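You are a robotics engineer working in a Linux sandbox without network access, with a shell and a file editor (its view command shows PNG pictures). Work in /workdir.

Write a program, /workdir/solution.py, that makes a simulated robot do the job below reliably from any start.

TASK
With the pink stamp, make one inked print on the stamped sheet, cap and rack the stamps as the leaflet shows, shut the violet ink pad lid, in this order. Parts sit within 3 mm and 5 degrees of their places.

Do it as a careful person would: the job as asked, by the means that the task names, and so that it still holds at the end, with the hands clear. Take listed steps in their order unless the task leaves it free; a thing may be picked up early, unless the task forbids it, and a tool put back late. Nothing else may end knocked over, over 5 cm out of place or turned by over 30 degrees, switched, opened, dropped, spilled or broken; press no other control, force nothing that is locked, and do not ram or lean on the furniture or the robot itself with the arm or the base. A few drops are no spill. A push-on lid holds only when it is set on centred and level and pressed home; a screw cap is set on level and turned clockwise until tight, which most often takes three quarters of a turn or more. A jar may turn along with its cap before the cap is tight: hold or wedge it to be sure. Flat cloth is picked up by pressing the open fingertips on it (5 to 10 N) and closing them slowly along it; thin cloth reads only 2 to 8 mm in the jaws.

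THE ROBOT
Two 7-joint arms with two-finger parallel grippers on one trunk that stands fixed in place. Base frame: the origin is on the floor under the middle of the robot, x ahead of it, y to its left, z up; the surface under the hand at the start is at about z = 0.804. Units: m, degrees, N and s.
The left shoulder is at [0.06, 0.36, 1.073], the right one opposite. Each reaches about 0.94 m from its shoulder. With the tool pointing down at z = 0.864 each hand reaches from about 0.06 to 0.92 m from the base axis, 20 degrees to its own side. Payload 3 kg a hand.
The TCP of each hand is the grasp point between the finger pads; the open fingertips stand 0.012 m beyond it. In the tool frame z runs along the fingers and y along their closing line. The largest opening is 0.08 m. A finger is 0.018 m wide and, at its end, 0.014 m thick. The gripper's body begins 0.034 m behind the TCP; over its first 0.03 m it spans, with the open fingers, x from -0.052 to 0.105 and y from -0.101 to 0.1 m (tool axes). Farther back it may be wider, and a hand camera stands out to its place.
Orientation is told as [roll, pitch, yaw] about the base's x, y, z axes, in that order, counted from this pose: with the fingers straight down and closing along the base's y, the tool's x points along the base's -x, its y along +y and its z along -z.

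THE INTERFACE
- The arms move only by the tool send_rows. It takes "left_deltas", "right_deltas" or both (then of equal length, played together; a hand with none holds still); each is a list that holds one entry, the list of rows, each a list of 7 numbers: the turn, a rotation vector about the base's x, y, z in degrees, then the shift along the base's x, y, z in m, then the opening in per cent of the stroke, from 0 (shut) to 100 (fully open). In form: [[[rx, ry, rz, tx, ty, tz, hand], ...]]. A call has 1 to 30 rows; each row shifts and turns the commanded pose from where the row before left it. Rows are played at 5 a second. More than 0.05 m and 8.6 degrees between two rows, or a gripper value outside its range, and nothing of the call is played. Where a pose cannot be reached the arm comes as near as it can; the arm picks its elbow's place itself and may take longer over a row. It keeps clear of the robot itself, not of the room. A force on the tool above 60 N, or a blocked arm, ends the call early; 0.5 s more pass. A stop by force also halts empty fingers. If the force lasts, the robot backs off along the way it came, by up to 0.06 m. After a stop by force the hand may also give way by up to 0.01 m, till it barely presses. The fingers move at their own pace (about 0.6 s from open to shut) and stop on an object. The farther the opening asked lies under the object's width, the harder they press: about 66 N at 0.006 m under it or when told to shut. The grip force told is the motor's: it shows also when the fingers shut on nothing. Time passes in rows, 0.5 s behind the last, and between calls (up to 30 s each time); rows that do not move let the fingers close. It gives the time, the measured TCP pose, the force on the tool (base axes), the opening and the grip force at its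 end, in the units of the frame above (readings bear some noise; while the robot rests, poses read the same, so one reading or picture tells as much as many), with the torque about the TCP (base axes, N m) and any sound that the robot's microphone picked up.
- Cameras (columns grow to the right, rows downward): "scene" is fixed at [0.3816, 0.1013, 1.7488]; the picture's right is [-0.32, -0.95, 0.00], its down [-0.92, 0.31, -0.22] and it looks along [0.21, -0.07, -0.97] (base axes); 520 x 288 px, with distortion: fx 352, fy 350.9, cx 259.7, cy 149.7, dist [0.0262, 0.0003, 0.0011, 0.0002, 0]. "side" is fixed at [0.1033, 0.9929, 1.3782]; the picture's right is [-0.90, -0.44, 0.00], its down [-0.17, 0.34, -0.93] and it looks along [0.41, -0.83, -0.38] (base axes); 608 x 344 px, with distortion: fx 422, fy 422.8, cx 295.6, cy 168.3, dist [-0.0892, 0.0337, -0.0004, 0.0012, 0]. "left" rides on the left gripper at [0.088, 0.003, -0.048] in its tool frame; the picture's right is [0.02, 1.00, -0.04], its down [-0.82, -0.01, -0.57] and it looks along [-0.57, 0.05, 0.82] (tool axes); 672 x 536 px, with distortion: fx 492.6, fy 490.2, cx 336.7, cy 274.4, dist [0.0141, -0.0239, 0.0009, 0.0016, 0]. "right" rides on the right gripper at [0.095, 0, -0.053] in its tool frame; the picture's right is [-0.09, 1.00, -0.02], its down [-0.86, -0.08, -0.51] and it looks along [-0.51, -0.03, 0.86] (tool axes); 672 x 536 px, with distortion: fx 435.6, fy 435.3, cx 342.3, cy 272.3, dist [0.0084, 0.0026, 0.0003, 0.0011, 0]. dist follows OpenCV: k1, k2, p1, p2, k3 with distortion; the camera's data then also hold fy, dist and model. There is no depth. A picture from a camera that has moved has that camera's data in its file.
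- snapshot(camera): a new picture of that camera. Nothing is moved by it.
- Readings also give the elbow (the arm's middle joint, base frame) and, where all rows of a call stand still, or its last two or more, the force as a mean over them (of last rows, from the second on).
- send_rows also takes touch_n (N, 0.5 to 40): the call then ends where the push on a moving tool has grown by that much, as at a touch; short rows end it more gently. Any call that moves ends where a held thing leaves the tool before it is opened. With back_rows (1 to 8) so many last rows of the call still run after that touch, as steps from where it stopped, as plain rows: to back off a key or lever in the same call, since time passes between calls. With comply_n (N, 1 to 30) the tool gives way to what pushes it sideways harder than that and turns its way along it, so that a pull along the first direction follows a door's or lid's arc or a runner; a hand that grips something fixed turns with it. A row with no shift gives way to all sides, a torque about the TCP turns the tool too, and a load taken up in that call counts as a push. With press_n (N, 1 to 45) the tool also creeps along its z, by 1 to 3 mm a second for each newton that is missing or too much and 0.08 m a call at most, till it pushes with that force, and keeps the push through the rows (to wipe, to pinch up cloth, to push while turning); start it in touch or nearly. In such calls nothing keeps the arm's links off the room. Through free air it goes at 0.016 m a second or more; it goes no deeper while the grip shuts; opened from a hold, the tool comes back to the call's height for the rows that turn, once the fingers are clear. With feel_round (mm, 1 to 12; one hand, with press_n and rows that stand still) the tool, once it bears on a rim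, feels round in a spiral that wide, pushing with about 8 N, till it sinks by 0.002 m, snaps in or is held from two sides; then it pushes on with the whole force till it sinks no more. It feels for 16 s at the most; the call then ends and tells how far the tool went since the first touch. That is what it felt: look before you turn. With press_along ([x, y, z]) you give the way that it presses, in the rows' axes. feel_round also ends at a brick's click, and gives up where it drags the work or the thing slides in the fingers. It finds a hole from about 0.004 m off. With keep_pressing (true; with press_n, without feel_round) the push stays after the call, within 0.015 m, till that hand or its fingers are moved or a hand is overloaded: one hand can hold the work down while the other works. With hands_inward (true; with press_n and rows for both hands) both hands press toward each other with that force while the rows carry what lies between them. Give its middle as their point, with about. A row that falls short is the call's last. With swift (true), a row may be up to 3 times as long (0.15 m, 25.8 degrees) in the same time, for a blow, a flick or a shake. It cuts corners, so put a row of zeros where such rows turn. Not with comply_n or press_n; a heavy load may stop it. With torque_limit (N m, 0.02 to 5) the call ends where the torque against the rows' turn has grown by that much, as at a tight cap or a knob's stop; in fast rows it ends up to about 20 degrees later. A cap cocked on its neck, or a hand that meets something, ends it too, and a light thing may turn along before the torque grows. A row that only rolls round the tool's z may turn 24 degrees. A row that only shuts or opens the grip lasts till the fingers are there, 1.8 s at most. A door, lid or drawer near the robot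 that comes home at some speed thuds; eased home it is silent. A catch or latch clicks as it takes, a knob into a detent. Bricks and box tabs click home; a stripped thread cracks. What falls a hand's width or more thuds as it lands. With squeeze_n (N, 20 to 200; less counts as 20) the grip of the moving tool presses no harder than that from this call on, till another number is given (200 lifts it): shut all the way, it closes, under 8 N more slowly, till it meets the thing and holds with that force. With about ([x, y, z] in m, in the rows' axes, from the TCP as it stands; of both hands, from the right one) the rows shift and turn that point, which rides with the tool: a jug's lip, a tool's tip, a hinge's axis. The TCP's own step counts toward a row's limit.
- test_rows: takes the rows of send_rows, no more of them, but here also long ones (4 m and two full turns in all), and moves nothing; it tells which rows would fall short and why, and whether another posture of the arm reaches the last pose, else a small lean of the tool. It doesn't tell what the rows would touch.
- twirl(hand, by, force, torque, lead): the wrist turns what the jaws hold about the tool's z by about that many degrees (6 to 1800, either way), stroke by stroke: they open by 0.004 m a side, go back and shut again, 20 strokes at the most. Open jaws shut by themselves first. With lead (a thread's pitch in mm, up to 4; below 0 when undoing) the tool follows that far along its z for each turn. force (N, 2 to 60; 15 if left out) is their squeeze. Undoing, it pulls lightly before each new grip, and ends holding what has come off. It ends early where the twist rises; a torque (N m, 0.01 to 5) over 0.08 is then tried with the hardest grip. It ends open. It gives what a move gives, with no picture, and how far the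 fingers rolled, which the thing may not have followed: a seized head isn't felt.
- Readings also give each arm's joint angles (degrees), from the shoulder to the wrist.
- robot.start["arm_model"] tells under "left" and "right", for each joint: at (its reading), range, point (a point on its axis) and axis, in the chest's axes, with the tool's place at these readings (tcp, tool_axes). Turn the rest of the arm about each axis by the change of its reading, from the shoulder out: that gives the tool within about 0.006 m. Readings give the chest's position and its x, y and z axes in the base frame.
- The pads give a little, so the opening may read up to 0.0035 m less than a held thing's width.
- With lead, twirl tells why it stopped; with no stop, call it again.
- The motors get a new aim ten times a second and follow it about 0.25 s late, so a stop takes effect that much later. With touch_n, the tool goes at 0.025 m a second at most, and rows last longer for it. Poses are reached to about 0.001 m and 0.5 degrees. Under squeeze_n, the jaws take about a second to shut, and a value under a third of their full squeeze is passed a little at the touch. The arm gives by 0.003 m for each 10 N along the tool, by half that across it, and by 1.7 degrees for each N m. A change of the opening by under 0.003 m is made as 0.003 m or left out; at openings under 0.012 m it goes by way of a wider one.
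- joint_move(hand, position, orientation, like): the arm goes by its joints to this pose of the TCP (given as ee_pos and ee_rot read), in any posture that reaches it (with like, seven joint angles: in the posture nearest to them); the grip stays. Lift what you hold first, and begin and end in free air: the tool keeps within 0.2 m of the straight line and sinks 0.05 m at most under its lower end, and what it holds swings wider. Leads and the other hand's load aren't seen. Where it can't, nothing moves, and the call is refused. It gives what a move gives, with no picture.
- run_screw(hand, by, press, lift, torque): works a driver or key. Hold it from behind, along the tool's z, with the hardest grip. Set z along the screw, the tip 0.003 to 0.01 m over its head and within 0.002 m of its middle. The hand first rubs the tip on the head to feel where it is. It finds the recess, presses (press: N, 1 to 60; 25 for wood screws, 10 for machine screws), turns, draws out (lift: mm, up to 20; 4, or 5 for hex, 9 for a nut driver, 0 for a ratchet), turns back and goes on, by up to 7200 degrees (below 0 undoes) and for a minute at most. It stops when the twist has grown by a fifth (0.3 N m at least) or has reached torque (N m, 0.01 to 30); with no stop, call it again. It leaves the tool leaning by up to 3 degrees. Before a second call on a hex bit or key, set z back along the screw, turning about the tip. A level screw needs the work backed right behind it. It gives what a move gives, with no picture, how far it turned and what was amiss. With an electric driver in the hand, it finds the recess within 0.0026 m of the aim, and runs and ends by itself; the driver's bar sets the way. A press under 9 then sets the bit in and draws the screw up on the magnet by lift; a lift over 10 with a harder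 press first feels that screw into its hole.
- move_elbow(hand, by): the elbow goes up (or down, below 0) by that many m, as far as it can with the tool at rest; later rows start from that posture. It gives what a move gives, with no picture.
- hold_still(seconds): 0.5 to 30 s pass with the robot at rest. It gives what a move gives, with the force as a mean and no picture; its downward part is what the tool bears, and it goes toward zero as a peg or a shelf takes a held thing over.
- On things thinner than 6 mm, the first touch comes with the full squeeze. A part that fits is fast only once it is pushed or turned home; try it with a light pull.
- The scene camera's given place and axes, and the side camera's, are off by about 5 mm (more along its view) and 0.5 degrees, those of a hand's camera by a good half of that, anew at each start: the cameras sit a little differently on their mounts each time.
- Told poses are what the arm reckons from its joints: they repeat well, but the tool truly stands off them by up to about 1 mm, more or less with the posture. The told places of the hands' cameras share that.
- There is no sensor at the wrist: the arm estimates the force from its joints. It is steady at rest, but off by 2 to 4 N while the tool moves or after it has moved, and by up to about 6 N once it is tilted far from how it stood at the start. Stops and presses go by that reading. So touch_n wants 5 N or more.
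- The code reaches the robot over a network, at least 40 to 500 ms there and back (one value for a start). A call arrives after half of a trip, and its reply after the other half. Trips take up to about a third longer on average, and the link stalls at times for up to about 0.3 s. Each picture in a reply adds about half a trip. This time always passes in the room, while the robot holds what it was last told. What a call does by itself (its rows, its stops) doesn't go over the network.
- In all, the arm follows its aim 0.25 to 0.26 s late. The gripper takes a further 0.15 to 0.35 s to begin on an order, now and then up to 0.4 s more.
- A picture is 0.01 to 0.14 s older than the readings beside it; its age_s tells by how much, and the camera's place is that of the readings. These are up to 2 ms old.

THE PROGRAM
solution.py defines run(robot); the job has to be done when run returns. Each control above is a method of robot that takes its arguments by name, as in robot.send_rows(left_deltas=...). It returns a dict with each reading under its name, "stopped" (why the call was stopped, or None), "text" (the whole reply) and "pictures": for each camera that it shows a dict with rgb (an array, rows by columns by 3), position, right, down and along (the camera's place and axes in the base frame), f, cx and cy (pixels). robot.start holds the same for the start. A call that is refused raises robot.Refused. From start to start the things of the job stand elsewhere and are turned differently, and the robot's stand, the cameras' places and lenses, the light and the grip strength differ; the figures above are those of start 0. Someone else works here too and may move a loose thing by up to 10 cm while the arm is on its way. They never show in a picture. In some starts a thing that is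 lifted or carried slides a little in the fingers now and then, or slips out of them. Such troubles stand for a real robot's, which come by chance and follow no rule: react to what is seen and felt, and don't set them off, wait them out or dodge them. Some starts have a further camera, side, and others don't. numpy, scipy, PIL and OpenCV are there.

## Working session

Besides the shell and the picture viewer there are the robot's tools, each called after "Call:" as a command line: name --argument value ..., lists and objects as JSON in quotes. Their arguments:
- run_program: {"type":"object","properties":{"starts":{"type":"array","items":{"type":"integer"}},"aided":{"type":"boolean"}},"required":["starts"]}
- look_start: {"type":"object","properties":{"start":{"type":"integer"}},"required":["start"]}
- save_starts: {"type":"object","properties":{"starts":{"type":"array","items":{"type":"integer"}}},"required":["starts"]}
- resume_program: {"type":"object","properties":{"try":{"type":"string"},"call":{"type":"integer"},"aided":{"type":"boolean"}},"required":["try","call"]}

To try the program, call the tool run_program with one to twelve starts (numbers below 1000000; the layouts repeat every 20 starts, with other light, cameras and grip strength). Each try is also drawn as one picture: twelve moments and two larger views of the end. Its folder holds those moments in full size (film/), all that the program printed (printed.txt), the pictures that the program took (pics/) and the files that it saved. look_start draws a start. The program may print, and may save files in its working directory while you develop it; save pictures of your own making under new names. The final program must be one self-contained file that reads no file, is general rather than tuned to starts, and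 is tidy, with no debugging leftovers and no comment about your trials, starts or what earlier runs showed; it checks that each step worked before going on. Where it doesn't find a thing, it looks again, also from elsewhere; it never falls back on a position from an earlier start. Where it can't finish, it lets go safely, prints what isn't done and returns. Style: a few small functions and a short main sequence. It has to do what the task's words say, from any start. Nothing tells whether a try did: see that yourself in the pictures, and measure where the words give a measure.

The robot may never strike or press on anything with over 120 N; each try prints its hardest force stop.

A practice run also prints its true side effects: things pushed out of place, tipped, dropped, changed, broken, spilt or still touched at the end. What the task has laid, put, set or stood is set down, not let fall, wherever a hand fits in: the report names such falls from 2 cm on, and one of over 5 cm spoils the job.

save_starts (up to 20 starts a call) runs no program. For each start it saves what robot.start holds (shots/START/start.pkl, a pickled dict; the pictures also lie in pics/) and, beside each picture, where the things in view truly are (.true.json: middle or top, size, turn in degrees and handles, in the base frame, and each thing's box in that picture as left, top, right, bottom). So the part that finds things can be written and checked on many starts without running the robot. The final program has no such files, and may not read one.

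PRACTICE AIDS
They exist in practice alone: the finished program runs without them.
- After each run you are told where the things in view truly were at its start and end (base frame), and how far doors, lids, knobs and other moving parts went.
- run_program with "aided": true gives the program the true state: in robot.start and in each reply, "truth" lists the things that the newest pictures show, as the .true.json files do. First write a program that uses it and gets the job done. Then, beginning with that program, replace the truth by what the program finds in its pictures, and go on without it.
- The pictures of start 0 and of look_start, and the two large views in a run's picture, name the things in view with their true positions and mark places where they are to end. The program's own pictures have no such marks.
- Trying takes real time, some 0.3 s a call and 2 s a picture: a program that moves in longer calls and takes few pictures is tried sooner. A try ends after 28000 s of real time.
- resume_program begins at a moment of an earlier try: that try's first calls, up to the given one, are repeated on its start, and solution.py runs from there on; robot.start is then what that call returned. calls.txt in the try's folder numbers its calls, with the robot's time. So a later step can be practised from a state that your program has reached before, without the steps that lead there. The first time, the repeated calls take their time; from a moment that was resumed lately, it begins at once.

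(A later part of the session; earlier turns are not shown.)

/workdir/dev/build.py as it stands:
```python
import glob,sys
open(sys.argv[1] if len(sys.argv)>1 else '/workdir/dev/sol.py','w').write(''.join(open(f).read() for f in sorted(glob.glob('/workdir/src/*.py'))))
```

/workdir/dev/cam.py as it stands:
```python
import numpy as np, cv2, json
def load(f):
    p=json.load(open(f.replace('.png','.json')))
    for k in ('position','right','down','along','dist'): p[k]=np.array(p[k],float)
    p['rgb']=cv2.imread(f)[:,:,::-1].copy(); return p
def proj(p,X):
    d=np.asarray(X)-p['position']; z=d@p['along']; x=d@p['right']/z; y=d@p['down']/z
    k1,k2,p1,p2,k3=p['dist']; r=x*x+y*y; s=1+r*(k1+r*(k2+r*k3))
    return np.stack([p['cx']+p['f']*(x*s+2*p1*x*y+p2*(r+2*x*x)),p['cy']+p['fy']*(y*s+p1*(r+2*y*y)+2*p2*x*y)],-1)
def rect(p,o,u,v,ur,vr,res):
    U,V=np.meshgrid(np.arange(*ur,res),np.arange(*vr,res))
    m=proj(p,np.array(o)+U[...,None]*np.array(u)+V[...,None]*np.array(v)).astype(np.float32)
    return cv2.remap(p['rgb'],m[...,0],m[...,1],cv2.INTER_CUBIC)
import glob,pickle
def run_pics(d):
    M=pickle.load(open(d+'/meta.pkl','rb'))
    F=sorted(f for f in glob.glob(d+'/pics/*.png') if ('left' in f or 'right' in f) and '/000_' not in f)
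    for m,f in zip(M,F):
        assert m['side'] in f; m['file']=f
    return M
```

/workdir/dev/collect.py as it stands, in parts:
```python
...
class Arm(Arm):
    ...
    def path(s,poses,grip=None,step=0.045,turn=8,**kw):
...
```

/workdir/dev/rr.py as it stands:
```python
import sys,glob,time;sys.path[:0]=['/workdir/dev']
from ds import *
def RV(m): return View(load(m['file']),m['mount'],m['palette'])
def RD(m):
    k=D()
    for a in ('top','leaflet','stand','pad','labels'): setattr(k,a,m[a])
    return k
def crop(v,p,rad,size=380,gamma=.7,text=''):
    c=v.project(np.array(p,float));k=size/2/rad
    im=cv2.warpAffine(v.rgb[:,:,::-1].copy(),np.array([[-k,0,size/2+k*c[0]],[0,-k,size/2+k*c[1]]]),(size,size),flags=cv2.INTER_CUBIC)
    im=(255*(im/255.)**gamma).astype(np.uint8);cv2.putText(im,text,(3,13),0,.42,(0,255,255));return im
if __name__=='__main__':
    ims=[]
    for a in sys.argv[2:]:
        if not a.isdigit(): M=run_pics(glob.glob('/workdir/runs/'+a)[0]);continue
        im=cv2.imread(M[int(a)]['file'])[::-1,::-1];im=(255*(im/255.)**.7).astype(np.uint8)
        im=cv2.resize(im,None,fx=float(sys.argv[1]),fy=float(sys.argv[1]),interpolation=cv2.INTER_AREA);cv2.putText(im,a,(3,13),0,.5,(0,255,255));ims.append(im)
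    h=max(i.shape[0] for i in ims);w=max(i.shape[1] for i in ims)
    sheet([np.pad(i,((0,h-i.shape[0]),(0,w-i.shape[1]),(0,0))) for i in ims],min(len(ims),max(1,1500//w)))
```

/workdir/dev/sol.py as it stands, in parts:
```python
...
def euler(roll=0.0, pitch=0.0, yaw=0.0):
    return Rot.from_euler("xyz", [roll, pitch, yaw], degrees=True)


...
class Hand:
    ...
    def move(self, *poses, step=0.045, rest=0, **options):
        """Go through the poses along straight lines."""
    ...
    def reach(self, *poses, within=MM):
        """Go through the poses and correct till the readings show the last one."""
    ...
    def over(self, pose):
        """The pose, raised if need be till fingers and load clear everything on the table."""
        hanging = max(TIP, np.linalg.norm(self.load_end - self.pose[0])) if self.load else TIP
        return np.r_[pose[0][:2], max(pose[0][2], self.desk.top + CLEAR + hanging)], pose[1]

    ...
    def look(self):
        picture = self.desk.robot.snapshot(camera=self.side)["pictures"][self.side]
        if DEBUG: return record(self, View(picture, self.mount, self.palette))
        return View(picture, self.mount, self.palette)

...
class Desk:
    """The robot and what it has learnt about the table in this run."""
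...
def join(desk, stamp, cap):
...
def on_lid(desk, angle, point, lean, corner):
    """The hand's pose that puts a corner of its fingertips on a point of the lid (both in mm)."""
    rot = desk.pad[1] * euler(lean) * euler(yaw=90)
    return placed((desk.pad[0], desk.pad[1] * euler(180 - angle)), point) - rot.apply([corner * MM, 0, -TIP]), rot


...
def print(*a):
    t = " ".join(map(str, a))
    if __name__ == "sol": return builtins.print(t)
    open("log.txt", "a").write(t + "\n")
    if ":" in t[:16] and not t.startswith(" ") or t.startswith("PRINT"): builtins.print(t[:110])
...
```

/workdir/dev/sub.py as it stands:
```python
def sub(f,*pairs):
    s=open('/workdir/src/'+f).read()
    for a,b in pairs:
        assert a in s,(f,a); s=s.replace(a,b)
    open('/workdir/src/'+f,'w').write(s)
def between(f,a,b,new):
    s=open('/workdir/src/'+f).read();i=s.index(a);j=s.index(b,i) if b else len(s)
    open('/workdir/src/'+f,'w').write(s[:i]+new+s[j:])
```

Call:
run_program --starts '[0,2,3,4]'

```text
start 0: the program ran to its end; ended at 603 s after 352 calls; force stops 0; side effects: none; picture: runs/012_start0/film.png
truly, at the start (base frame, m): pink stamp middle [0.615, 0.032, 0.82], turned -66.0 degrees; stamped sheet middle [0.626, -0.27, 0.805], its own corners [[0.533, -0.16, 0.807], [0.519, -0.372, 0.805], [0.724, -0.383, 0.808], [0.732, -0.168, 0.805]], 100% lying open; wooden stamp stand middle [0.699, 0.096, 0.816], turned -105.0 degrees; teal stamp middle [0.644, 0.137, 0.82], turned 71.0 degrees; cream stamp middle [0.629, 0.085, 0.82], turned 82.0 degrees; pink stamp cap middle [0.558, 0.133, 0.81], turned -86.0 degrees; teal stamp cap middle [0.554, 0.045, 0.81], turned -99.0 degrees; cream stamp cap middle [0.594, 0.2, 0.81],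 turned -103.0 degrees; violet ink pad lid middle [0.639, -0.13, 0.814], turned to 173.4 degrees (shut 0.0, open 178.0); violet ink pad middle [0.588, -0.098, 0.809], turned -123.0 degrees; blank white sheet middle [0.625, 0.403, 0.805], its own corners [[0.548, 0.506, 0.807], [0.554, 0.297, 0.808], [0.702, 0.301, 0.805], [0.696, 0.511, 0.805]], 100% lying open; stamp stand leaflet middle [0.871, 0.048, 0.931], turned -88.0 degrees; red ink pad lid middle [0.763, 0.39, 0.816], turned to -0.0 degrees (shut 0.0, open 178.0); red ink pad middle [0.763, 0.389, 0.809], turned -86.0 degrees
truly, at the end (base frame, m): pink stamp middle [0.722, 0.139, 0.838], turned -56.0 degrees; stamped sheet middle [0.626, -0.27, 0.805], its own corners [[0.533, -0.16, 0.807], [0.519, -0.372, 0.805], [0.724, -0.383, 0.808], [0.732, -0.168, 0.805]], 100% lying open; wooden stamp stand middle [0.698, 0.096, 0.816], turned -105.0 degrees; teal stamp middle [0.709, 0.093, 0.838], turned 65.0 degrees; cream stamp middle [0.697, 0.047, 0.838], turned 118.0 degrees; pink stamp cap middle [0.722, 0.139, 0.825], turned 1.0 degrees; teal stamp cap middle [0.709, 0.093, 0.825], turned -164.0 degrees; cream stamp cap middle [0.697, 0.047, 0.825], turned 31.0 degrees; violet ink pad lid middle [0.591, -0.098, 0.816], turned to -0.0 degrees (shut 0.0, open 178.0); blank white sheet middle [0.625, 0.403, 0.805], its own corners [[0.548, 0.506, 0.807], [0.554, 0.297, 0.808], [0.702, 0.301, 0.805], [0.696, 0.511, 0.805]], 100% lying open; violet ink pad middle [0.591, -0.099, 0.809], turned -124.0 degrees; yellow slip middle [0.605, 0.634, 0.805], its own corners [[0.56, 0.712, 0.807], [0.546, 0.565, 0.805], [0.651, 0.556, 0.808], [0.664, 0.703, 0.805]], 100% lying open; red ink pad lid middle [0.763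, 0.39, 0.816], turned to -0.0 degrees (shut 0.0, open 178.0); red ink pad middle [0.763, 0.389, 0.809], turned -86.0 degrees
truly, parts that move: violet ink pad lid turns from 0 (shut) to 178 (open) degrees: 173.4 at the start, -0 to 178 on the way, -0 at the end; red ink pad lid turns from 0 (shut) to 178 (open) degrees: -0 at the start, -0 to -0 on the way, -0 at the end
PRINT 0.159

start 2: the program ran to its end; ended at 1177 s after 546 calls; force stops 0; side effects: ink pad was pushed out of place; picture: runs/012_start2/film.png
truly, at the start (base frame, m): pink stamp middle [0.699, -0.044, 0.822], turned -55.0 degrees; stamped sheet middle [0.795, -0.317, 0.806], its own corners [[0.675, -0.237, 0.808], [0.721, -0.445, 0.806], [0.92, -0.398, 0.809], [0.869, -0.19, 0.806]], 100% lying open; wooden stamp stand middle [0.762, 0.035, 0.818], turned -73.0 degrees; teal stamp middle [0.676, 0.09, 0.822], turned 100.0 degrees; cream stamp middle [0.683, 0.013, 0.822], turned 103.0 degrees; pink stamp cap middle [0.624, 0.044, 0.811], turned -75.0 degrees; teal stamp cap middle [0.64, -0.034, 0.811], turned -70.0 degrees; cream stamp cap middle [0.608, 0.108, 0.811], turned -82.0 degrees; violet ink pad lid middle [0.749, -0.096, 0.821], turned to 162.7 degrees (shut 0.0, open 178.0); violet ink pad middle [0.718, -0.146, 0.811], turned -32.0 degrees; blank white sheet middle [0.605, 0.329, 0.806], its own corners [[0.503, 0.406, 0.809], [0.567, 0.207, 0.809], [0.708, 0.252, 0.806], [0.643, 0.452, 0.806]], 100% lying open; red ink pad lid middle [0.754, 0.375, 0.818], turned to -0.0 degrees (shut 0.0, open 178.0); red ink pad middle [0.755, 0.374, 0.811], turned -31.0 degrees; sponge middle [0.88, 0.334, 0.822]; stamp stand leaflet middle [0.976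, -0.051, 0.938], turned -72.0 degrees; yellow slip middle [0.522, 0.545, 0.806], its own corners [[0.456, 0.607, 0.809], [0.484, 0.462, 0.806], [0.587, 0.482, 0.809], [0.559, 0.628, 0.806]], 100% lying open
truly, at the end (base frame, m): pink stamp middle [0.76, 0.085, 0.84], turned -31.0 degrees; stamped sheet middle [0.798, -0.339, 0.806], its own corners [[0.661, -0.294, 0.808], [0.76, -0.482, 0.806], [0.94, -0.385, 0.809], [0.835, -0.197, 0.806]], 100% lying open; wooden stamp stand middle [0.762, 0.035, 0.818], turned -73.0 degrees; teal stamp middle [0.774, 0.038, 0.84], turned 97.0 degrees; cream stamp middle [0.788, -0.007, 0.84], turned 101.0 degrees; pink stamp cap middle [0.76, 0.085, 0.826], turned -10.0 degrees; teal stamp cap middle [0.774, 0.038, 0.826], turned 160.0 degrees; cream stamp cap middle [0.788, -0.007, 0.826], turned -6.0 degrees; violet ink pad lid middle [0.672, -0.211, 0.818], turned to -0.0 degrees (shut 0.0, open 178.0); blank white sheet middle [0.605, 0.329, 0.806], its own corners [[0.503, 0.406, 0.809], [0.567, 0.207, 0.809], [0.708, 0.252, 0.806], [0.643, 0.452, 0.806]], 100% lying open; yellow slip middle [0.522, 0.545, 0.806], its own corners [[0.456, 0.607, 0.809], [0.484, 0.462, 0.806], [0.587, 0.482, 0.809], [0.559, 0.628, 0.806]], 100% lying open; violet ink pad middle [0.673, -0.211, 0.811], turned -32.0 degrees; red ink pad lid middle [0.754, 0.375, 0.818], turned to -0.0 degrees (shut 0.0, open 178.0); red ink pad middle [0.755, 0.374, 0.811], turned -31.0 degrees; desk lamp middle [0.725, 0.62, 1.034], turned -75.0 degrees
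truly, parts that move: violet ink pad lid turns from 0 (shut) to 178 (open) degrees: 162.7 at the start, -0 to 168 on the way, -0 at the end; red ink pad lid turns from 0 (shut) to 178 (open) degrees: -0 at the start, -0 to -0 on the way, -0 at the end; desk lamp switch slides from 0 (shut) to 2 (open) mm: -0 at the start, -0 to -0 on the way, -0 at the end
PRINT 0.161
shut_lid: the lid does not shut
rack_stamp: cannot find the cream capped stamp where it was
rack_stamp: cannot find the cream capped stamp where it was
rack_stamp: cannot find the cream capped stamp where it was
rack_stamp: cannot find the cream capped stamp where it was
rack_stamp: cannot find the cream capped stamp where it was
rack_stamp: cannot find the cream capped stamp where it was
rack_stamp: cannot find the cream capped stamp where it was
rack_stamp: cannot find the cream capped stamp where it was
rack_stamp: cannot find the cream capped stamp where it was
rack_stamp: cannot find the cream capped stamp where it was
not done: rack_stamp cream

start 3: the program ran to its end; ended at 549 s after 323 calls; force stops 0; side effects: none; picture: runs/012_start3/film.png
truly, at the start (base frame, m): pink stamp middle [0.611, -0.125, 0.809], turned -73.0 degrees; stamped sheet middle [0.617, -0.414, 0.793], its own corners [[0.528, -0.301, 0.795], [0.507, -0.513, 0.793], [0.711, -0.53, 0.796], [0.727, -0.316, 0.793]], 100% lying open; wooden stamp stand middle [0.7, -0.069, 0.805], turned -112.0 degrees; teal stamp middle [0.63, 0.003, 0.809], turned 79.0 degrees; cream stamp middle [0.627, -0.051, 0.809], turned 90.0 degrees; pink stamp cap middle [0.566, -0.018, 0.798], turned -93.0 degrees; teal stamp cap middle [0.553, -0.1, 0.798], turned -91.0 degrees; cream stamp cap middle [0.577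, 0.06, 0.798], turned -95.0 degrees; violet ink pad lid middle [0.634, -0.229, 0.808], turned to 160.8 degrees (shut 0.0, open 178.0); blank white sheet middle [0.637, 0.259, 0.793], its own corners [[0.563, 0.364, 0.796], [0.563, 0.154, 0.796], [0.711, 0.154, 0.793], [0.711, 0.364, 0.793]], 100% lying open; violet ink pad middle [0.581, -0.203, 0.798], turned -118.0 degrees; red ink pad lid middle [0.778, 0.258, 0.805], turned to -0.0 degrees (shut 0.0, open 178.0); red ink pad middle [0.779, 0.257, 0.798], turned -39.0 degrees; stamp stand leaflet middle [0.882, -0.056, 0.923], turned -89.0 degrees
truly, at the end (base frame, m): pink stamp middle [0.727, -0.022, 0.827], turned -67.0 degrees; stamped sheet middle [0.617, -0.414, 0.793], its own corners [[0.528, -0.301, 0.795], [0.507, -0.513, 0.793], [0.711, -0.53, 0.796], [0.727, -0.316, 0.793]], 100% lying open; wooden stamp stand middle [0.7, -0.064, 0.805], turned -109.0 degrees; teal stamp middle [0.712, -0.068, 0.827], turned 75.0 degrees; cream stamp middle [0.696, -0.113, 0.827], turned 116.0 degrees; pink stamp cap middle [0.727, -0.022, 0.813], turned 0.0 degrees; teal stamp cap middle [0.712, -0.068, 0.813], turned -7.0 degrees; cream stamp cap middle [0.696, -0.113, 0.813], turned 1.0 degrees; violet ink pad lid middle [0.581, -0.205, 0.805], turned to -0.0 degrees (shut 0.0, open 178.0); violet ink pad middle [0.581, -0.206, 0.798], turned -119.0 degrees; blank white sheet middle [0.637, 0.259, 0.793], its own corners [[0.563, 0.364, 0.796], [0.563, 0.154, 0.796], [0.711, 0.154, 0.793], [0.711, 0.364, 0.793]], 100% lying open; yellow slip middle [0.625, 0.49, 0.793], its own corners [[0.582, 0.57, 0.796], [0.563, 0.423, 0.793], [0.667, 0.41, 0.796], [0.686, 0.557, 0.793]], 100% lying open; red ink pad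 lid middle [0.778, 0.258, 0.805], turned to -0.0 degrees (shut 0.0, open 178.0); red ink pad middle [0.779, 0.257, 0.798], turned -39.0 degrees
truly, parts that move: violet ink pad lid turns from 0 (shut) to 178 (open) degrees: 160.8 at the start, -0 to 166.9 on the way, -0 at the end; red ink pad lid turns from 0 (shut) to 178 (open) degrees: -0 at the start, -0 to -0 on the way, -0 at the end
PRINT 0.151

start 4: the program ran to its end; ended at 766 s after 390 calls; force stops 0; side effects: none; picture: runs/012_start4/film.png
truly, at the start (base frame, m): pink stamp middle [0.639, 0.034, 0.816], turned -49.0 degrees; stamped sheet middle [0.73, -0.239, 0.8], its own corners [[0.611, -0.157, 0.802], [0.653, -0.365, 0.8], [0.853, -0.322, 0.803], [0.806, -0.113, 0.8]], 100% lying open; wooden stamp stand middle [0.733, 0.102, 0.812], turned -75.0 degrees; teal stamp middle [0.627, 0.168, 0.816], turned 93.0 degrees; cream stamp middle [0.647, 0.117, 0.816], turned 114.0 degrees; pink stamp cap middle [0.554, 0.114, 0.805], turned -69.0 degrees; teal stamp cap middle [0.577, 0.049, 0.805], turned -77.0 degrees; cream stamp cap middle [0.556, 0.197, 0.805], turned -71.0 degrees; violet ink pad lid middle [0.696, -0.052, 0.816], turned to 159.6 degrees (shut 0.0, open 178.0); blank white sheet middle [0.553, 0.411, 0.8], its own corners [[0.452, 0.49, 0.802], [0.513, 0.289, 0.803], [0.654, 0.332, 0.8], [0.594, 0.533, 0.8]], 100% lying open; red ink pad lid middle [0.691, 0.433, 0.812], turned to -0.0 degrees (shut 0.0, open 178.0); red ink pad middle [0.69, 0.432, 0.805], turned -126.0 degrees; violet ink pad middle [0.638, -0.057, 0.805], turned -86.0 degrees; yellow slip middle [0.475, 0.629, 0.8], its own corners [[0.411, 0.693, 0.803], [0.435, 0.547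, 0.8], [0.539, 0.565, 0.803], [0.514, 0.71, 0.8]], 100% lying open
truly, at the end (base frame, m): pink stamp middle [0.734, 0.15, 0.834], turned -69.0 degrees; stamped sheet middle [0.73, -0.239, 0.8], its own corners [[0.611, -0.157, 0.802], [0.653, -0.365, 0.8], [0.853, -0.322, 0.803], [0.806, -0.113, 0.8]], 100% lying open; wooden stamp stand middle [0.733, 0.101, 0.812], turned -76.0 degrees; teal stamp middle [0.745, 0.104, 0.834], turned 93.0 degrees; cream stamp middle [0.757, 0.056, 0.834], turned 115.0 degrees; pink stamp cap middle [0.734, 0.15, 0.82], turned -36.0 degrees; teal stamp cap middle [0.745, 0.104, 0.82], turned 178.0 degrees; cream stamp cap middle [0.757, 0.056, 0.82], turned 176.0 degrees; violet ink pad lid middle [0.635, -0.054, 0.812], turned to -0.0 degrees (shut 0.0, open 178.0); blank white sheet middle [0.553, 0.411, 0.8], its own corners [[0.452, 0.49, 0.802], [0.513, 0.289, 0.803], [0.654, 0.332, 0.8], [0.594, 0.533, 0.8]], 100% lying open; red ink pad lid middle [0.691, 0.433, 0.812], turned to -0.0 degrees (shut 0.0, open 178.0); red ink pad middle [0.69, 0.432, 0.805], turned -126.0 degrees; yellow slip middle [0.475, 0.629, 0.8], its own corners [[0.411, 0.693, 0.803], [0.435, 0.547, 0.8], [0.539, 0.565, 0.803], [0.514, 0.71, 0.8]], 100% lying open; violet ink pad middle [0.636, -0.055, 0.805], turned -86.0 degrees
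truly, parts that move: violet ink pad lid turns from 0 (shut) to 178 (open) degrees: 159.6 at the start, -0 to 165.8 on the way, -0 at the end; red ink pad lid turns from 0 (shut) to 178 (open) degrees: -0 at the start, -0 to -0 on the way, -0 at the end
PRINT 0.162
```

```bash
cd /workdir
n=$(grep -n "^lid" runs/012_start2/log.txt | head -1 | cut -d: -f1); tail -n +$((n-8)) runs/012_start2/log.txt | grep -v "seed\|gape\|look\|   pad\|   lid \[" | cut -c1-150 | head -90; for s in 0 3 4; do echo == $s; n=$(grep -n "^lid" runs/012_start$s/log.txt | head -1 | cut -d: -f1); tail -n +$n runs/012_start$s/log.txt | grep "^lid\|  t \|short\|touch\|felt\|racked" | cut -c1-130; done
```

```text
      stand 51 [0.7619 0.0348 0.8307] s 0.54 
      racked [-0.6  0.1 -0. ] 0.4 51 [ 0.7868 -0.0076  0.8394] s 0.59 
      lid 163 52 [ 0.7334 -0.1218  0.8152] s 0.87 
      lid 53 [ 0.7334 -0.1218  0.8152] s 0.87 
lid 163.1 [ 0.7334 -0.1218  0.8152]
      lid 139 54 [ 0.7343 -0.1223  0.8156] s 0.68 
      lid 55 [ 0.7343 -0.1223  0.8156] s 0.68 
lid 136.9 [ 0.7343 -0.1223  0.8156]
      lid 99 56 [ 0.7339 -0.1238  0.816 ] s 0.66 
      lid 57 [ 0.7339 -0.1238  0.816 ] s 0.66 
lid 98.8 [ 0.7339 -0.1238  0.816 ]
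   lid touch 0.0052
      lid 155 58 [ 0.6849 -0.1981  0.8142] s 0.64 
      lid 59 [ 0.6849 -0.1981  0.8142] s 0.64 
lid 147.1 [ 0.6849 -0.1981  0.8142]
      lid 127 60 [ 0.6824 -0.2034  0.8156] s 0.72 
      lid 61 [ 0.6824 -0.2034  0.8156] s 0.72 
lid 124.3 [ 0.6824 -0.2034  0.8156]
      lid 86 62 [ 0.6828 -0.2048  0.8158] s 0.63 
      lid 63 [ 0.6828 -0.2048  0.8158] s 0.63 
lid 86.6 [ 0.6828 -0.2048  0.8158]
      t 621.0 right [0.6644, -0.2322, 0.8281] 0.0 [-1.1, -0.9, 1.7] ['stopped in row 14 (right hand): the force on the tool changed by as much as was 
   lid touch 0.0102
shut_lid: the lid does not shut
      lid 58 64 [ 0.687  -0.1879  0.8157] s 0.87 
      lid 65 [ 0.687  -0.1879  0.8157] s 0.87 
lid 55.7 [ 0.687  -0.1879  0.8157]
      t 655.2 right [0.6699, -0.2155, 0.8308] 0.0 [-0.1, -0.2, 2.1] ['heard: click', 'stopped in row 14 (right hand): the force on the tool changed by
   lid touch 0.0129
   felt [[-0.48, 0.02, -0.06], [-0.27, 0.03, 0.03]]
      stand 67 [0.7623 0.0351 0.8302] s 0.60 
      racked [-0.3  0.5  0.4] 0.1 67 [0.7594 0.085  0.8394] s 0.70 
      stand 68 [0.762  0.0348 0.8301] s 0.65 
      racked [-1.1 -0.4  0.4] 0.1 68 [0.7723 0.0379 0.8393] s 0.71 
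      stand 69 [0.762  0.0346 0.8307] s 0.55 
      racked [-0.4 -0.   0.1] 2.1 69 [ 0.787  -0.0078  0.8395] s 0.38 
rack_stamp: cannot find the cream capped stamp where it was
      stand 73 [0.7624 0.0346 0.8305] s 0.57 
      racked [-0.6  0.3 -0.1] 0.6 73 [ 0.787  -0.0076  0.8391] s 0.38 
rack_stamp: cannot find the cream capped stamp where it was
      stand 77 [0.7622 0.0344 0.8308] s 0.57 
      racked [-0.2  0.3 -0.3] 0.7 77 [ 0.7872 -0.0078  0.8393] s 0.38 
rack_stamp: cannot find the cream capped stamp where it was
      stand 80 [0.7624 0.0347 0.8308] s 0.56 
      racked [-0.1  0.4  0.1] 1.7 80 [ 0.7875 -0.0075  0.8396] s 0.37 
rack_stamp: cannot find the cream capped stamp where it was
      stand 83 [0.7621 0.0348 0.8307] s 0.55 
      racked [-0.4  0.  -0.2] 0.8 83 [ 0.7871 -0.0076  0.8393] s 0.40 
rack_stamp: cannot find the cream capped stamp where it was
      stand 93 [0.7624 0.0347 0.8306] s 0.55 
      racked [-0.1  0.2 -0.3] 1.4 93 [ 0.7875 -0.0077  0.839 ] s 0.38 
rack_stamp: cannot find the cream capped stamp where it was
      stand 103 [0.7623 0.0346 0.8306] s 0.58 
      racked [0.  0.1 0.1] 2.3 103 [ 0.7877 -0.0078  0.8395] s 0.36 
rack_stamp: cannot find the cream capped stamp where it was
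      stand 111 [0.762  0.0346 0.8307] s 0.55 
      racked [-0.   0.4 -0.4] 0.3 111 [ 0.7874 -0.0075  0.8391] s 0.40 
rack_stamp: cannot find the cream capped stamp where it was
      stand 119 [0.7622 0.0346 0.8305] s 0.55 
      racked [-0.   0.3 -0.1] 2.0 119 [ 0.7875 -0.0076  0.8392] s 0.39 
rack_stamp: cannot find the cream capped stamp where it was
      stand 125 [0.7622 0.0344 0.8307] s 0.55 
      racked [-0.7  0.2  0. ] 0.2 125 [ 0.7868 -0.008   0.8395] s 0.38 
rack_stamp: cannot find the cream capped stamp where it was
not done: rack_stamp cream
== 0
lid 178.9 [ 0.6135 -0.1145  0.8135]
lid 156.5 [ 0.6136 -0.115   0.8139]
lid 131.7 [ 0.6135 -0.1153  0.8134]
lid 93.9 [ 0.6128 -0.1152  0.8134]
      t 565.4 right [0.5851, -0.0961, 0.8333] 0.0009 [0.3, 0.3, 2.0] ['stopped in row 9 (right hand): the force on the tool change
   lid touch 0.0163
      t 573.0 right [0.5882, -0.0949, 0.8285] 0.0009 [-6.7, -0.9, 42.4] ['heard: click']
   felt [[-0.57, 0.0, -0.03], [-0.23, 0.02, 0.1]]
   short right [ 0.43  -0.36   0.915] [-0.0009 -0.0001 -0.003 ]
      racked [-0.8 -0.1 -0. ] 0.1 69 [0.722  0.1393 0.8374] s 0.71 
      racked [-0.8  0.3  0. ] 0.6 70 [0.7096 0.093  0.8376] s 0.72 
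      racked [-1.  -0.   0.1] 0.2 71 [0.6967 0.0464 0.8378] s 0.75 
== 3
lid 161.2 [ 0.608  -0.2178  0.8009]
lid 133.5 [ 0.6069 -0.2175  0.8019]
lid 95.4 [ 0.6074 -0.2192  0.8014]
      t 524.0 right [0.578, -0.2023, 0.8179] 0.0 [0.4, 1.4, 2.9] ['heard: click', 'stopped in row 11 (right hand): the force on th
   lid touch 0.0123
   felt [[-0.86, 0.02, -0.16], [-0.78, 0.05, -0.07]]
      racked [-1.2  0.3  0.4] 0.5 63 [ 0.7248 -0.0211  0.8265] s 0.59 
      racked [-0.6 -0.2  0.5] 0.4 64 [ 0.7094 -0.0668  0.8261] s 0.60 
      racked [-0.9  0.3  0.2] 0.2 65 [ 0.6931 -0.1114  0.8262] s 0.63 
== 4
lid 159.2 [ 0.6679 -0.0542  0.8076]
   short right [ 0.705 -0.095  0.846] [ 0.0029 -0.0098 -0.0027]
lid 128.1 [ 0.6674 -0.0538  0.8075]
lid 91.8 [ 0.6656 -0.0524  0.8074]
      t 731.6 right [0.6318, -0.0542, 0.8246] 0.0 [-0.4, -0.4, 0.5] ['heard: click', 'stopped in row 10 (right hand): the force on
   lid touch 0.013
   felt [[-0.38, 0.02, -0.05], [-0.33, 0.04, 0.03]]
      racked [-0.   0.5 -0.2] 0.4 74 [0.7332 0.1513 0.832 ] s 0.74 
      racked [-0.   0.6 -0.2] 0.2 75 [0.7451 0.1048 0.8319] s 0.73 
      racked [-0.5 -0.5 -0.4] 0.3 76 [0.7563 0.0571 0.8315] s 0.70 
```

View /workdir/runs/012_start2/fits.jpg

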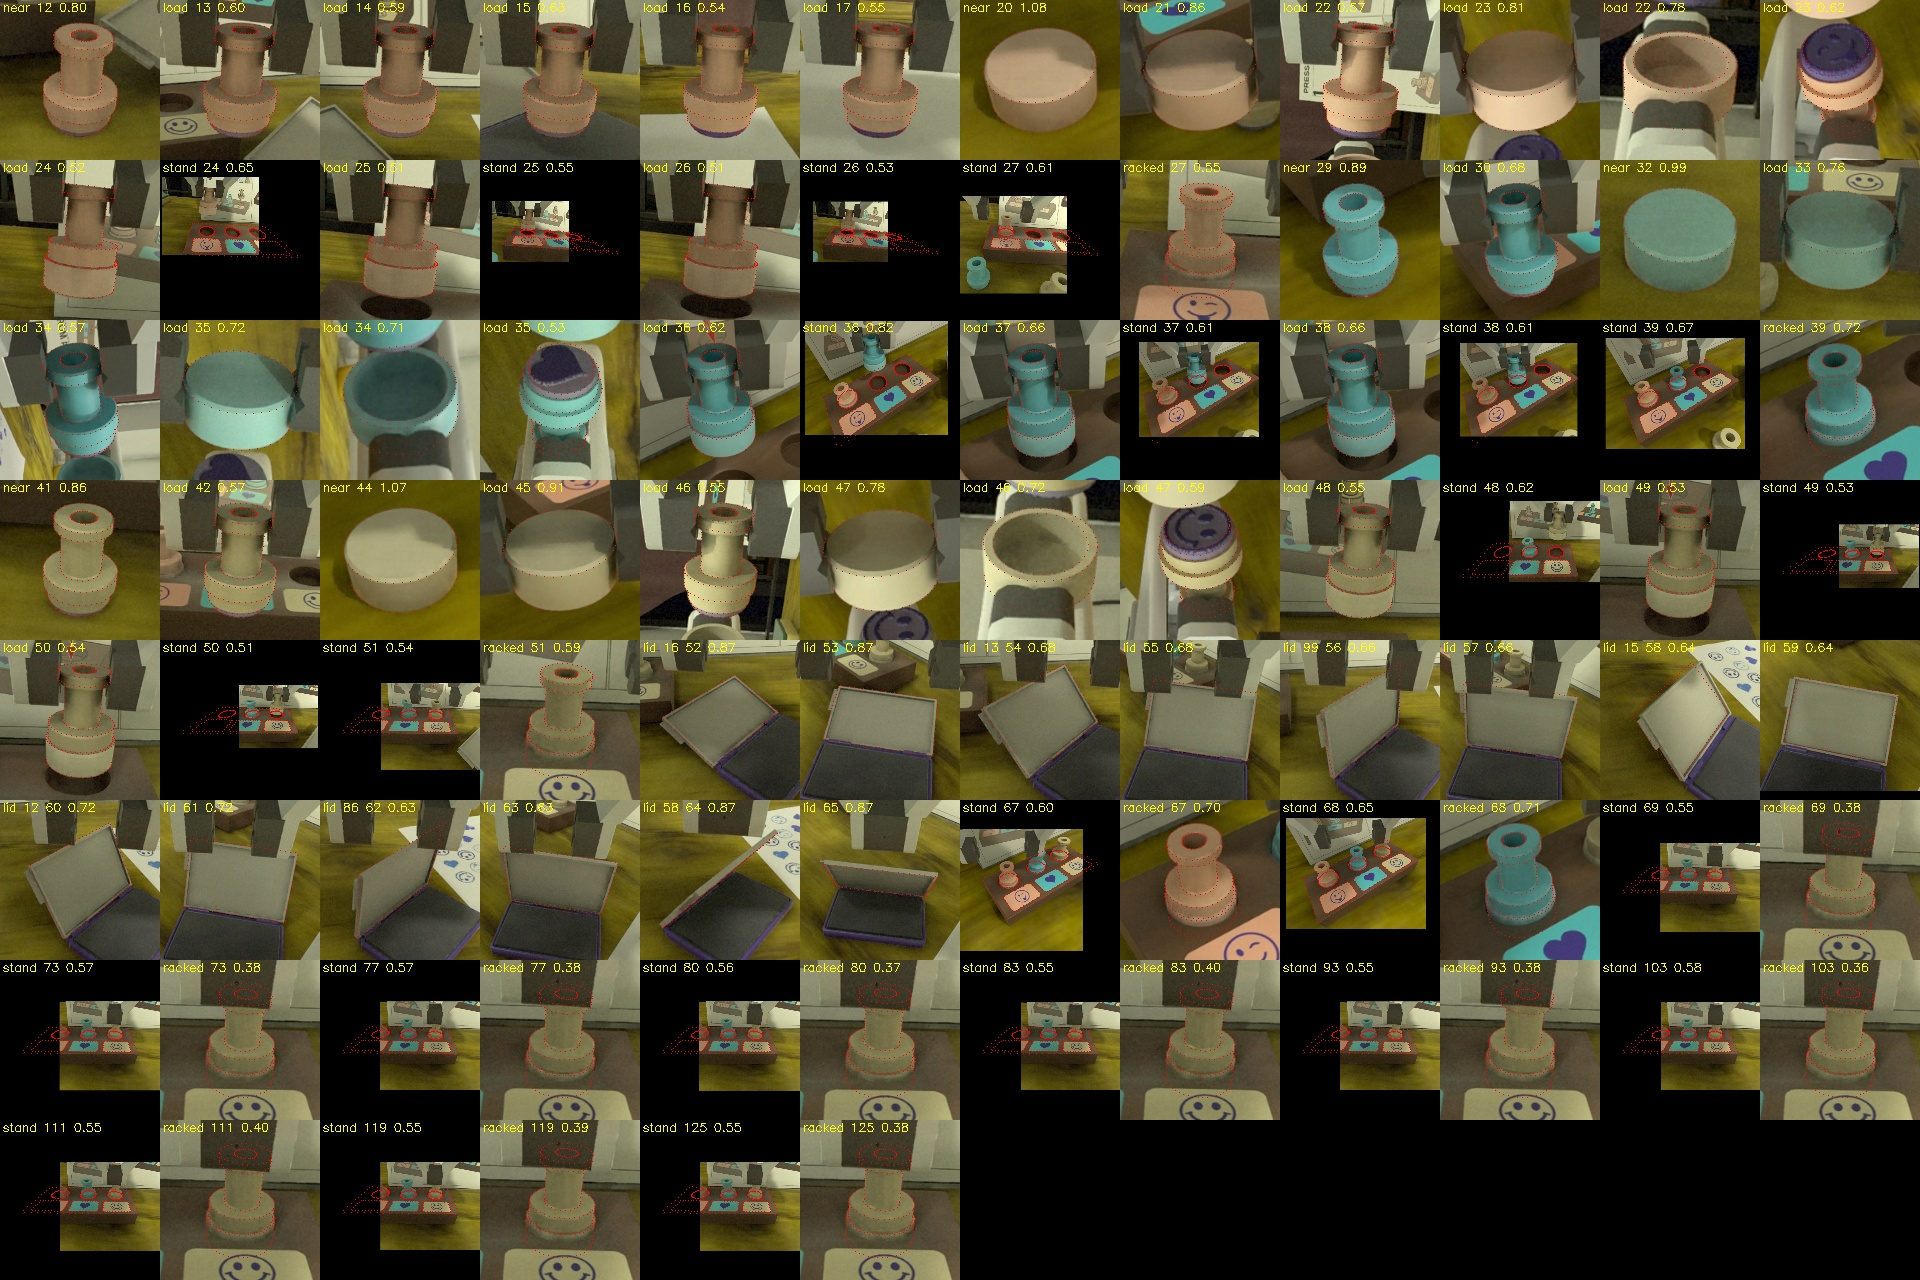

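```bash
cd /workdir && cat > dev/resume.py <<'E'
"""usage: resume.py RUN LOOK codefile -> solution.py that restores the desk as at that look; prints the call number"""
import sys,os,glob,pickle;sys.path[:0]=['/workdir/dev']
from cam import run_pics
M=run_pics(glob.glob('/workdir/runs/'+sys.argv[1])[0]);i=int(sys.argv[2]);m=M[i]
st={k:m[k] for k in ('top','leaflet','stand','pad','labels')}
hs={x['side']:(x['mount'],x['palette']) for x in M}
os.system('python /workdir/dev/build.py')
code=''.join('    '+l for l in open(sys.argv[3]))
open('/workdir/solution.py','w').write(open('/workdir/dev/sol.py').read()+f'''

def run(robot):
    desk = Desk(robot)
    st, hs = pickle.loads({pickle.dumps((st,hs))!r})
    desk.__dict__.update(st)
    for h in desk.hands:
        h.mount, h.palette = hs[h.side]
        h.opening_asked = min(0.08, h.opening)
    right, left = desk.hands
{code}
''')
print('call',os.path.basename(m['file']))
E
cat > /tmp/c.py <<'E'
desk.pad = np.array([0.7339,-0.1238,0.816]), desk.pad[1]
left.reach((np.array([0.60,0.13,desk.top+0.10]), euler(0,-20,-60)), within=0.02)
def pushing(angle, height=-5.5):
    return on_lid(desk, angle, [0, 42 + angle / 20, height], 0, -7)
hand=right
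hand.opening_asked = 0
p=pushing(98.8,-14)
left.look()
hand.reach(hand.over(hand.aim), hand.over(p)); left.look()
hand.reach(p); left.look()
for a,b in ((98.8,75),(75,50),(50,12)):
    hand.move(*map(pushing, np.linspace(a, b, 6)), touch_n=20); left.look()
E
python dev/resume.py 012_start2 57 /tmp/c.py; grep -n "stand [0-9]\|^pick\|lowered\|^lid" runs/012_start3/log.txt | cut -c1-90
```

```text
call 322_right.png
15:   stand 18 0.76
31:pick right pink stamp [ 0.6087 -0.1239  0.8098] [ 0.  0. 12.]
60:pick left pink cap [ 0.5662 -0.0174  0.7997] [  0.   0. -18.]
119:      stand 28 [ 0.6994 -0.0682  0.8165] s 0.79 
122:      stand 29 [ 0.6994 -0.0683  0.8163] s 0.60 
125:      stand 30 [ 0.6993 -0.0682  0.8164] s 0.57 
136:   lowered [-0.08  0.61 -7.61]
138:      stand 31 [ 0.699  -0.0626  0.8166] s 0.62 
142:pick right teal stamp [0.6279 0.0043 0.8102] [ 0.  0. 16.]
151:pick left teal cap [ 0.5528 -0.0998  0.8   ] [  0.   0. -22.]
175:      stand 40 [ 0.6992 -0.0626  0.817 ] s 0.71 
178:      stand 41 [ 0.699  -0.0627  0.8172] s 0.53 
181:      stand 42 [ 0.699  -0.0627  0.8165] s 0.53 
186:   lowered [ 0.37 -0.03 -7.7 ]
188:      stand 43 [ 0.699  -0.0625  0.8177] s 0.61 
192:pick right cream stamp [ 0.6248 -0.0493  0.8101] [  0.   0. -16.]
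200:pick left cream cap [0.5764 0.0601 0.7994] [  0.   0. -15.]
227:      stand 52 [ 0.6992 -0.0629  0.8166] s 0.60 
230:      stand 53 [ 0.6989 -0.0627  0.8175] s 0.48 
233:      stand 54 [ 0.6985 -0.0628  0.818 ] s 0.50 
243:   lowered [ 0.83  0.5  -9.55]
245:      stand 55 [ 0.6986 -0.0626  0.8178] s 0.53 
253:lid 161.2 [ 0.608  -0.2178  0.8009]
260:lid 133.5 [ 0.6069 -0.2175  0.8019]
267:lid 95.4 [ 0.6074 -0.2192  0.8014]
273:      stand 63 [ 0.6988 -0.0627  0.8174] s 0.57 
276:      stand 64 [ 0.6988 -0.0626  0.8169] s 0.58 
279:      stand 65 [ 0.6985 -0.0624  0.8173] s 0.54 
```

Call:
resume_program --try "runs/012_start2" --call 322

```text
start 2: the program crashed; ended at 629 s after 0 calls; force stops 0; side effects: ink pad was pushed out of place; ink pad is still touched; ink pad lid is still touched; picture: runs/013_start2/film.png
truly, at the start (base frame, m): pink stamp middle [0.699, -0.044, 0.822], turned -55.0 degrees; stamped sheet middle [0.795, -0.317, 0.806], its own corners [[0.675, -0.237, 0.808], [0.721, -0.445, 0.806], [0.92, -0.398, 0.809], [0.869, -0.19, 0.806]], 100% lying open; wooden stamp stand middle [0.762, 0.035, 0.818], turned -73.0 degrees; teal stamp middle [0.676, 0.09, 0.822], turned 100.0 degrees; cream stamp middle [0.683, 0.013, 0.822], turned 103.0 degrees; pink stamp cap middle [0.624, 0.044, 0.811], turned -75.0 degrees; teal stamp cap middle [0.64, -0.034, 0.811], turned -70.0 degrees; cream stamp cap middle [0.608, 0.108, 0.811], turned -82.0 degrees; violet ink pad lid middle [0.749, -0.096, 0.821], turned to 162.7 degrees (shut 0.0, open 178.0); violet ink pad middle [0.718, -0.146, 0.811], turned -32.0 degrees; blank white sheet middle [0.605, 0.329, 0.806], its own corners [[0.503, 0.406, 0.809], [0.567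, 0.207, 0.809], [0.708, 0.252, 0.806], [0.643, 0.452, 0.806]], 100% lying open; red ink pad lid middle [0.754, 0.375, 0.818], turned to -0.0 degrees (shut 0.0, open 178.0); red ink pad middle [0.755, 0.374, 0.811], turned -31.0 degrees; sponge middle [0.88, 0.334, 0.822]; stamp stand leaflet middle [0.976, -0.051, 0.938], turned -72.0 degrees; yellow slip middle [0.522, 0.545, 0.806], its own corners [[0.456, 0.607, 0.809], [0.484, 0.462, 0.806], [0.587, 0.482, 0.809], [0.559, 0.628, 0.806]], 100% lying open
truly, at the end (base frame, m): pink stamp middle [0.76, 0.085, 0.84], turned -31.0 degrees; stamped sheet middle [0.798, -0.339, 0.806], its own corners [[0.661, -0.294, 0.808], [0.76, -0.482, 0.806], [0.94, -0.385, 0.809], [0.835, -0.197, 0.806]], 100% lying open; wooden stamp stand middle [0.762, 0.035, 0.818], turned -73.0 degrees; teal stamp middle [0.774, 0.038, 0.84], turned 97.0 degrees; cream stamp middle [0.788, -0.007, 0.84], turned 101.0 degrees; pink stamp cap middle [0.76, 0.085, 0.826], turned -10.0 degrees; teal stamp cap middle [0.774, 0.038, 0.826], turned 160.0 degrees; cream stamp cap middle [0.788, -0.007, 0.826], turned -6.0 degrees; violet ink pad lid middle [0.683, -0.198, 0.841], turned to 56.0 degrees (shut 0.0, open 178.0); violet ink pad middle [0.676, -0.212, 0.811], turned -32.0 degrees; blank white sheet middle [0.605, 0.329, 0.806], its own corners [[0.503, 0.406, 0.809], [0.567, 0.207, 0.809], [0.708, 0.252, 0.806], [0.643, 0.452, 0.806]], 100% lying open; yellow slip middle [0.522, 0.545, 0.806], its own corners [[0.456, 0.607, 0.809], [0.484, 0.462, 0.806], [0.587, 0.482, 0.809], [0.559, 0.628, 0.806]], 100% lying open; red ink pad lid middle [0.754, 0.375, 0.818], turned to -0.0 degrees (shut 0.0, open 178.0); red ink pad middle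 [0.755, 0.374, 0.811], turned -31.0 degrees; stamp stand leaflet middle [0.976, -0.051, 0.938], turned -72.0 degrees; desk lamp middle [0.725, 0.62, 1.034], turned -75.0 degrees
truly, parts that move: violet ink pad lid turns from 0 (shut) to 178 (open) degrees: 162.7 at the start, 31 to 168 on the way, 56 at the end; red ink pad lid turns from 0 (shut) to 178 (open) degrees: -0 at the start, -0 to -0 on the way, -0 at the end; desk lamp switch slides from 0 (shut) to 2 (open) mm: -0 at the start, -0 to -0 on the way, -0 at the end
Traceback (most recent call last):
  File "solution.py", line 1339, in run
    desk = Desk(robot)
  File "solution.py", line 732, in __init__
    self.hands = [Hand(self, "right"), Hand(self, "left")]
                  ~~~~^^^^^^^^^^^^^^^
  File "solution.py", line 567, in __init__
    view = View(desk.robot.start["pictures"][side])
                ~~~~~~~~~~~~~~~~~~~~~~~~~~~~^^^^^^
KeyError: 'right'
```

```bash
cd /workdir && sed -n 31,140p runs/012_start3/log.txt | grep -v "look\|seed" | cut -c1-125
```

```text
pick right pink stamp [ 0.6087 -0.1239  0.8098] [ 0.  0. 12.]
      near 12 [ 0.6088 -0.1241  0.8096] s 0.83 
      load 13 [ 0.6093 -0.123   0.8706] s 0.50 [  0.3   1.  -18.6] [ 0.  -0.3] o15.1
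      load 14 [ 0.58   -0.202   0.8705] s 0.51 [  1.    1.3 -18.9] [-0.3 -0.4] o15.1
   pad 0.61 0.09111620485782623 0.06836783140897751
   lid [(np.int64(107), np.float64(0.42228211005017)), (np.int64(160), np.float64(0.3280108835028105))]
      load 15 [ 0.5794 -0.2013  0.8293] s 0.56 [  0.8   0.9 -18.6] [ 0.3 -0.3] o15.1
   dab 7.2 [0.5 0.2 0.1]
   dab 9.9 [0.7 0.3 0.1]
   dab 11.1 [0.8 0.3 0.1]
   dab 13.3 [0.9 0.3 0.1]
      load 16 [ 0.6384 -0.4551  0.8709] s 0.49 [  0.8   1.1 -18.6] [-0.3 -0.2] o14.8
      load 17 [ 0.6392 -0.4549  0.8186] s 0.49 [  1.2   1.1 -18.5] [ 0.1 -0.2] o14.8
   dab 4.3 [-0.3 -0.8 -0.1]
   dab 6.3 [-0.1 -0.8 -0.1]
   dab 9.9 [ 0.3 -0.9 -0.1]
   dab 12.0 [ 0.5 -0.6  0. ]
   dab 14.1 [ 0.6 -0.6 -0.1]
PRINT 0.151
   gape 0.0
pick left pink cap [ 0.5662 -0.0174  0.7997] [  0.   0. -18.]
      near 20 [ 0.5664 -0.0172  0.7992] s 1.03 
      load 21 [ 0.5675 -0.0177  0.8586] s 0.83 [ 1.3  0.3 -9.2] [-1.1  0.4] o24.5
      load 22 [ 0.4697 -0.0351  0.9527] s 0.49 [  1.5   0.5 -18.7] [ 0.3 -0.1] o14.8
      load 23 [0.4698 0.005  0.9529] s 0.79 [ 1.4  0.6 -9.3] [-0.6  0.2] o24.5
      load 22 [0.4702 0.0067 0.9542] s 0.65 [ 0.1  0.2 -7.7] [-1.9  0.8] o24.5
      load 23 [ 0.4705 -0.0355  0.9513] s 0.60 [  2.3  -0.9 -18.3] [ 0.2 -0.6] o14.8
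   gap [-0.75 20.47  1.51]
     creep [ 0.75 -7.17  0.49]
     creep [-0.05 -3.77  0.19]
     creep [ 0.45 -1.67 -0.61]
     creep [-0.35 -4.07  0.39]
     creep [ 0.45 -1.87  0.29]
     creep [-0.15 -3.67 -0.61]
     creep [-0.65 -1.27  0.29]
     creep [ 0.85 -4.27  0.29]
     creep [-0.55 -1.57 -0.81]
      t 174.1 right [0.4675, -0.0314, 0.9526] 0.0148 [1.2, -3.0, -1.7] ['stopped in row 8 (right hand): the force on the tool
   pushed -0.8 [-1.0, -4.8, 0.9]
      load 24 [ 0.4685 -0.0299  0.9542] s 0.48 [  1.4   0.7 -18.6] [0.2 0.1] o14.8
      load 25 [0.4704 0.0079 0.9524] s 0.80 [ 0.9  0.6 -9.1] [-0.6  0.3] o24.5
      load 24 [0.4709 0.0097 0.9535] s 0.50 [-0.2  0.1 -7.3] [-1.6  1.3] o24.5
      load 25 [ 0.4692 -0.0303  0.9527] s 0.59 [  2.2  -0.7 -18.2] [0.4 0.3] o14.8
   gap [ 1.29 18.2  -0.61]
     creep [ 0.01 -7.2  -0.09]
     creep [ 0.01 -3.9  -0.19]
     creep [-0.39 -1.7  -0.19]
     creep [-0.19 -4.    0.11]
     creep [ 0.81 -1.4  -0.09]
     creep [ 0.21 -3.7  -0.09]
     creep [-1.09 -1.8   0.21]
     creep [ 1.11 -4.2   0.51]
     creep [-0.09 -1.5  -0.69]
      t 189.8 right [0.4685, -0.028, 0.9522] 0.0148 [1.8, 0.0, 0.1] ['stopped in row 9 (right hand): the force on the tool ch
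   pushed -1.1 [-1.9, -4.6, -0.4]
      load 26 [ 0.4694 -0.0261  0.9529] s 0.49 [  1.4   0.6 -18.8] [0.1 0.3] o14.8
      load 27 [0.4709 0.011  0.9519] s 0.79 [ 1.1  0.7 -9.4] [-0.6  0.1] o24.5
      load 26 [0.4708 0.0122 0.9526] s 0.53 [ 0.3  0.8 -8.2] [-0.5  0.9] o24.5
      load 27 [ 0.4702 -0.0263  0.9522] s 0.56 [  2.2  -0.  -18.6] [-0.2  0.7] o14.8
   gap [ 0.62 17.14 -0.09]
     creep [-0.02 -6.84  0.39]
     creep [-0.32 -4.74  0.39]
     creep [-0.42 -1.74 -0.51]
     creep [ 0.38 -3.44 -0.31]
     creep [-0.22 -1.64 -0.11]
      t 202.5 right [0.4691, -0.0188, 0.9524] 0.0144 [2.1, -0.1, -2.3] ['heard: snap', 'stopped in row 17 (right hand): the f
   pushed 7.0 [-3.2, -5.5, 1.7]
   short left [0.471 0.199 0.954] [ 0.0019  0.0082 -0.0021]
   short left [0.43  0.36  0.903] [ 0.0021  0.0081 -0.0018]
      load 28 [ 0.731  -0.0289  0.8719] s 0.56 [  2.3   0.8 -20.4] [2.3 0.2] o14.4
      stand 28 [ 0.6994 -0.0682  0.8165] s 0.79 
      load 29 [ 0.7275 -0.0289  0.8428] s 0.56 [  1.9   0.6 -20.4] [2.7 0.2] o14.4
      stand 29 [ 0.6994 -0.0683  0.8163] s 0.60 
      load 30 [ 0.7284 -0.0288  0.8407] s 0.55 [  2.1   0.7 -20.2] [2.6 0.4] o14.4
      stand 30 [ 0.6993 -0.0682  0.8164] s 0.57 
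     creep [-0.58  0.61  7.09]
     creep [0.32 0.41 4.19]
     creep [-0.08 -1.09  1.49]
     creep [0.62 0.61 3.99]
     creep [-0.57 -0.29  1.39]
     creep [0.52 0.71 3.09]
     creep [ 0.22 -0.39  2.19]
     creep [-0.38 -0.29  3.39]
     creep [-0.18 -0.09  2.29]
      t 245.1 right [0.7254, -0.029, 0.846] 0.0144 [0.1, -0.1, 2.8] ['stopped in row 15 (right hand): the force on the tool c
   lowered [-0.08  0.61 -7.61]
      stand 31 [ 0.699  -0.0626  0.8166] s 0.62 
      racked [-1.4  0.5  1.1] 0.6 31 [ 0.7251 -0.0209  0.8265] s 0.59 
```

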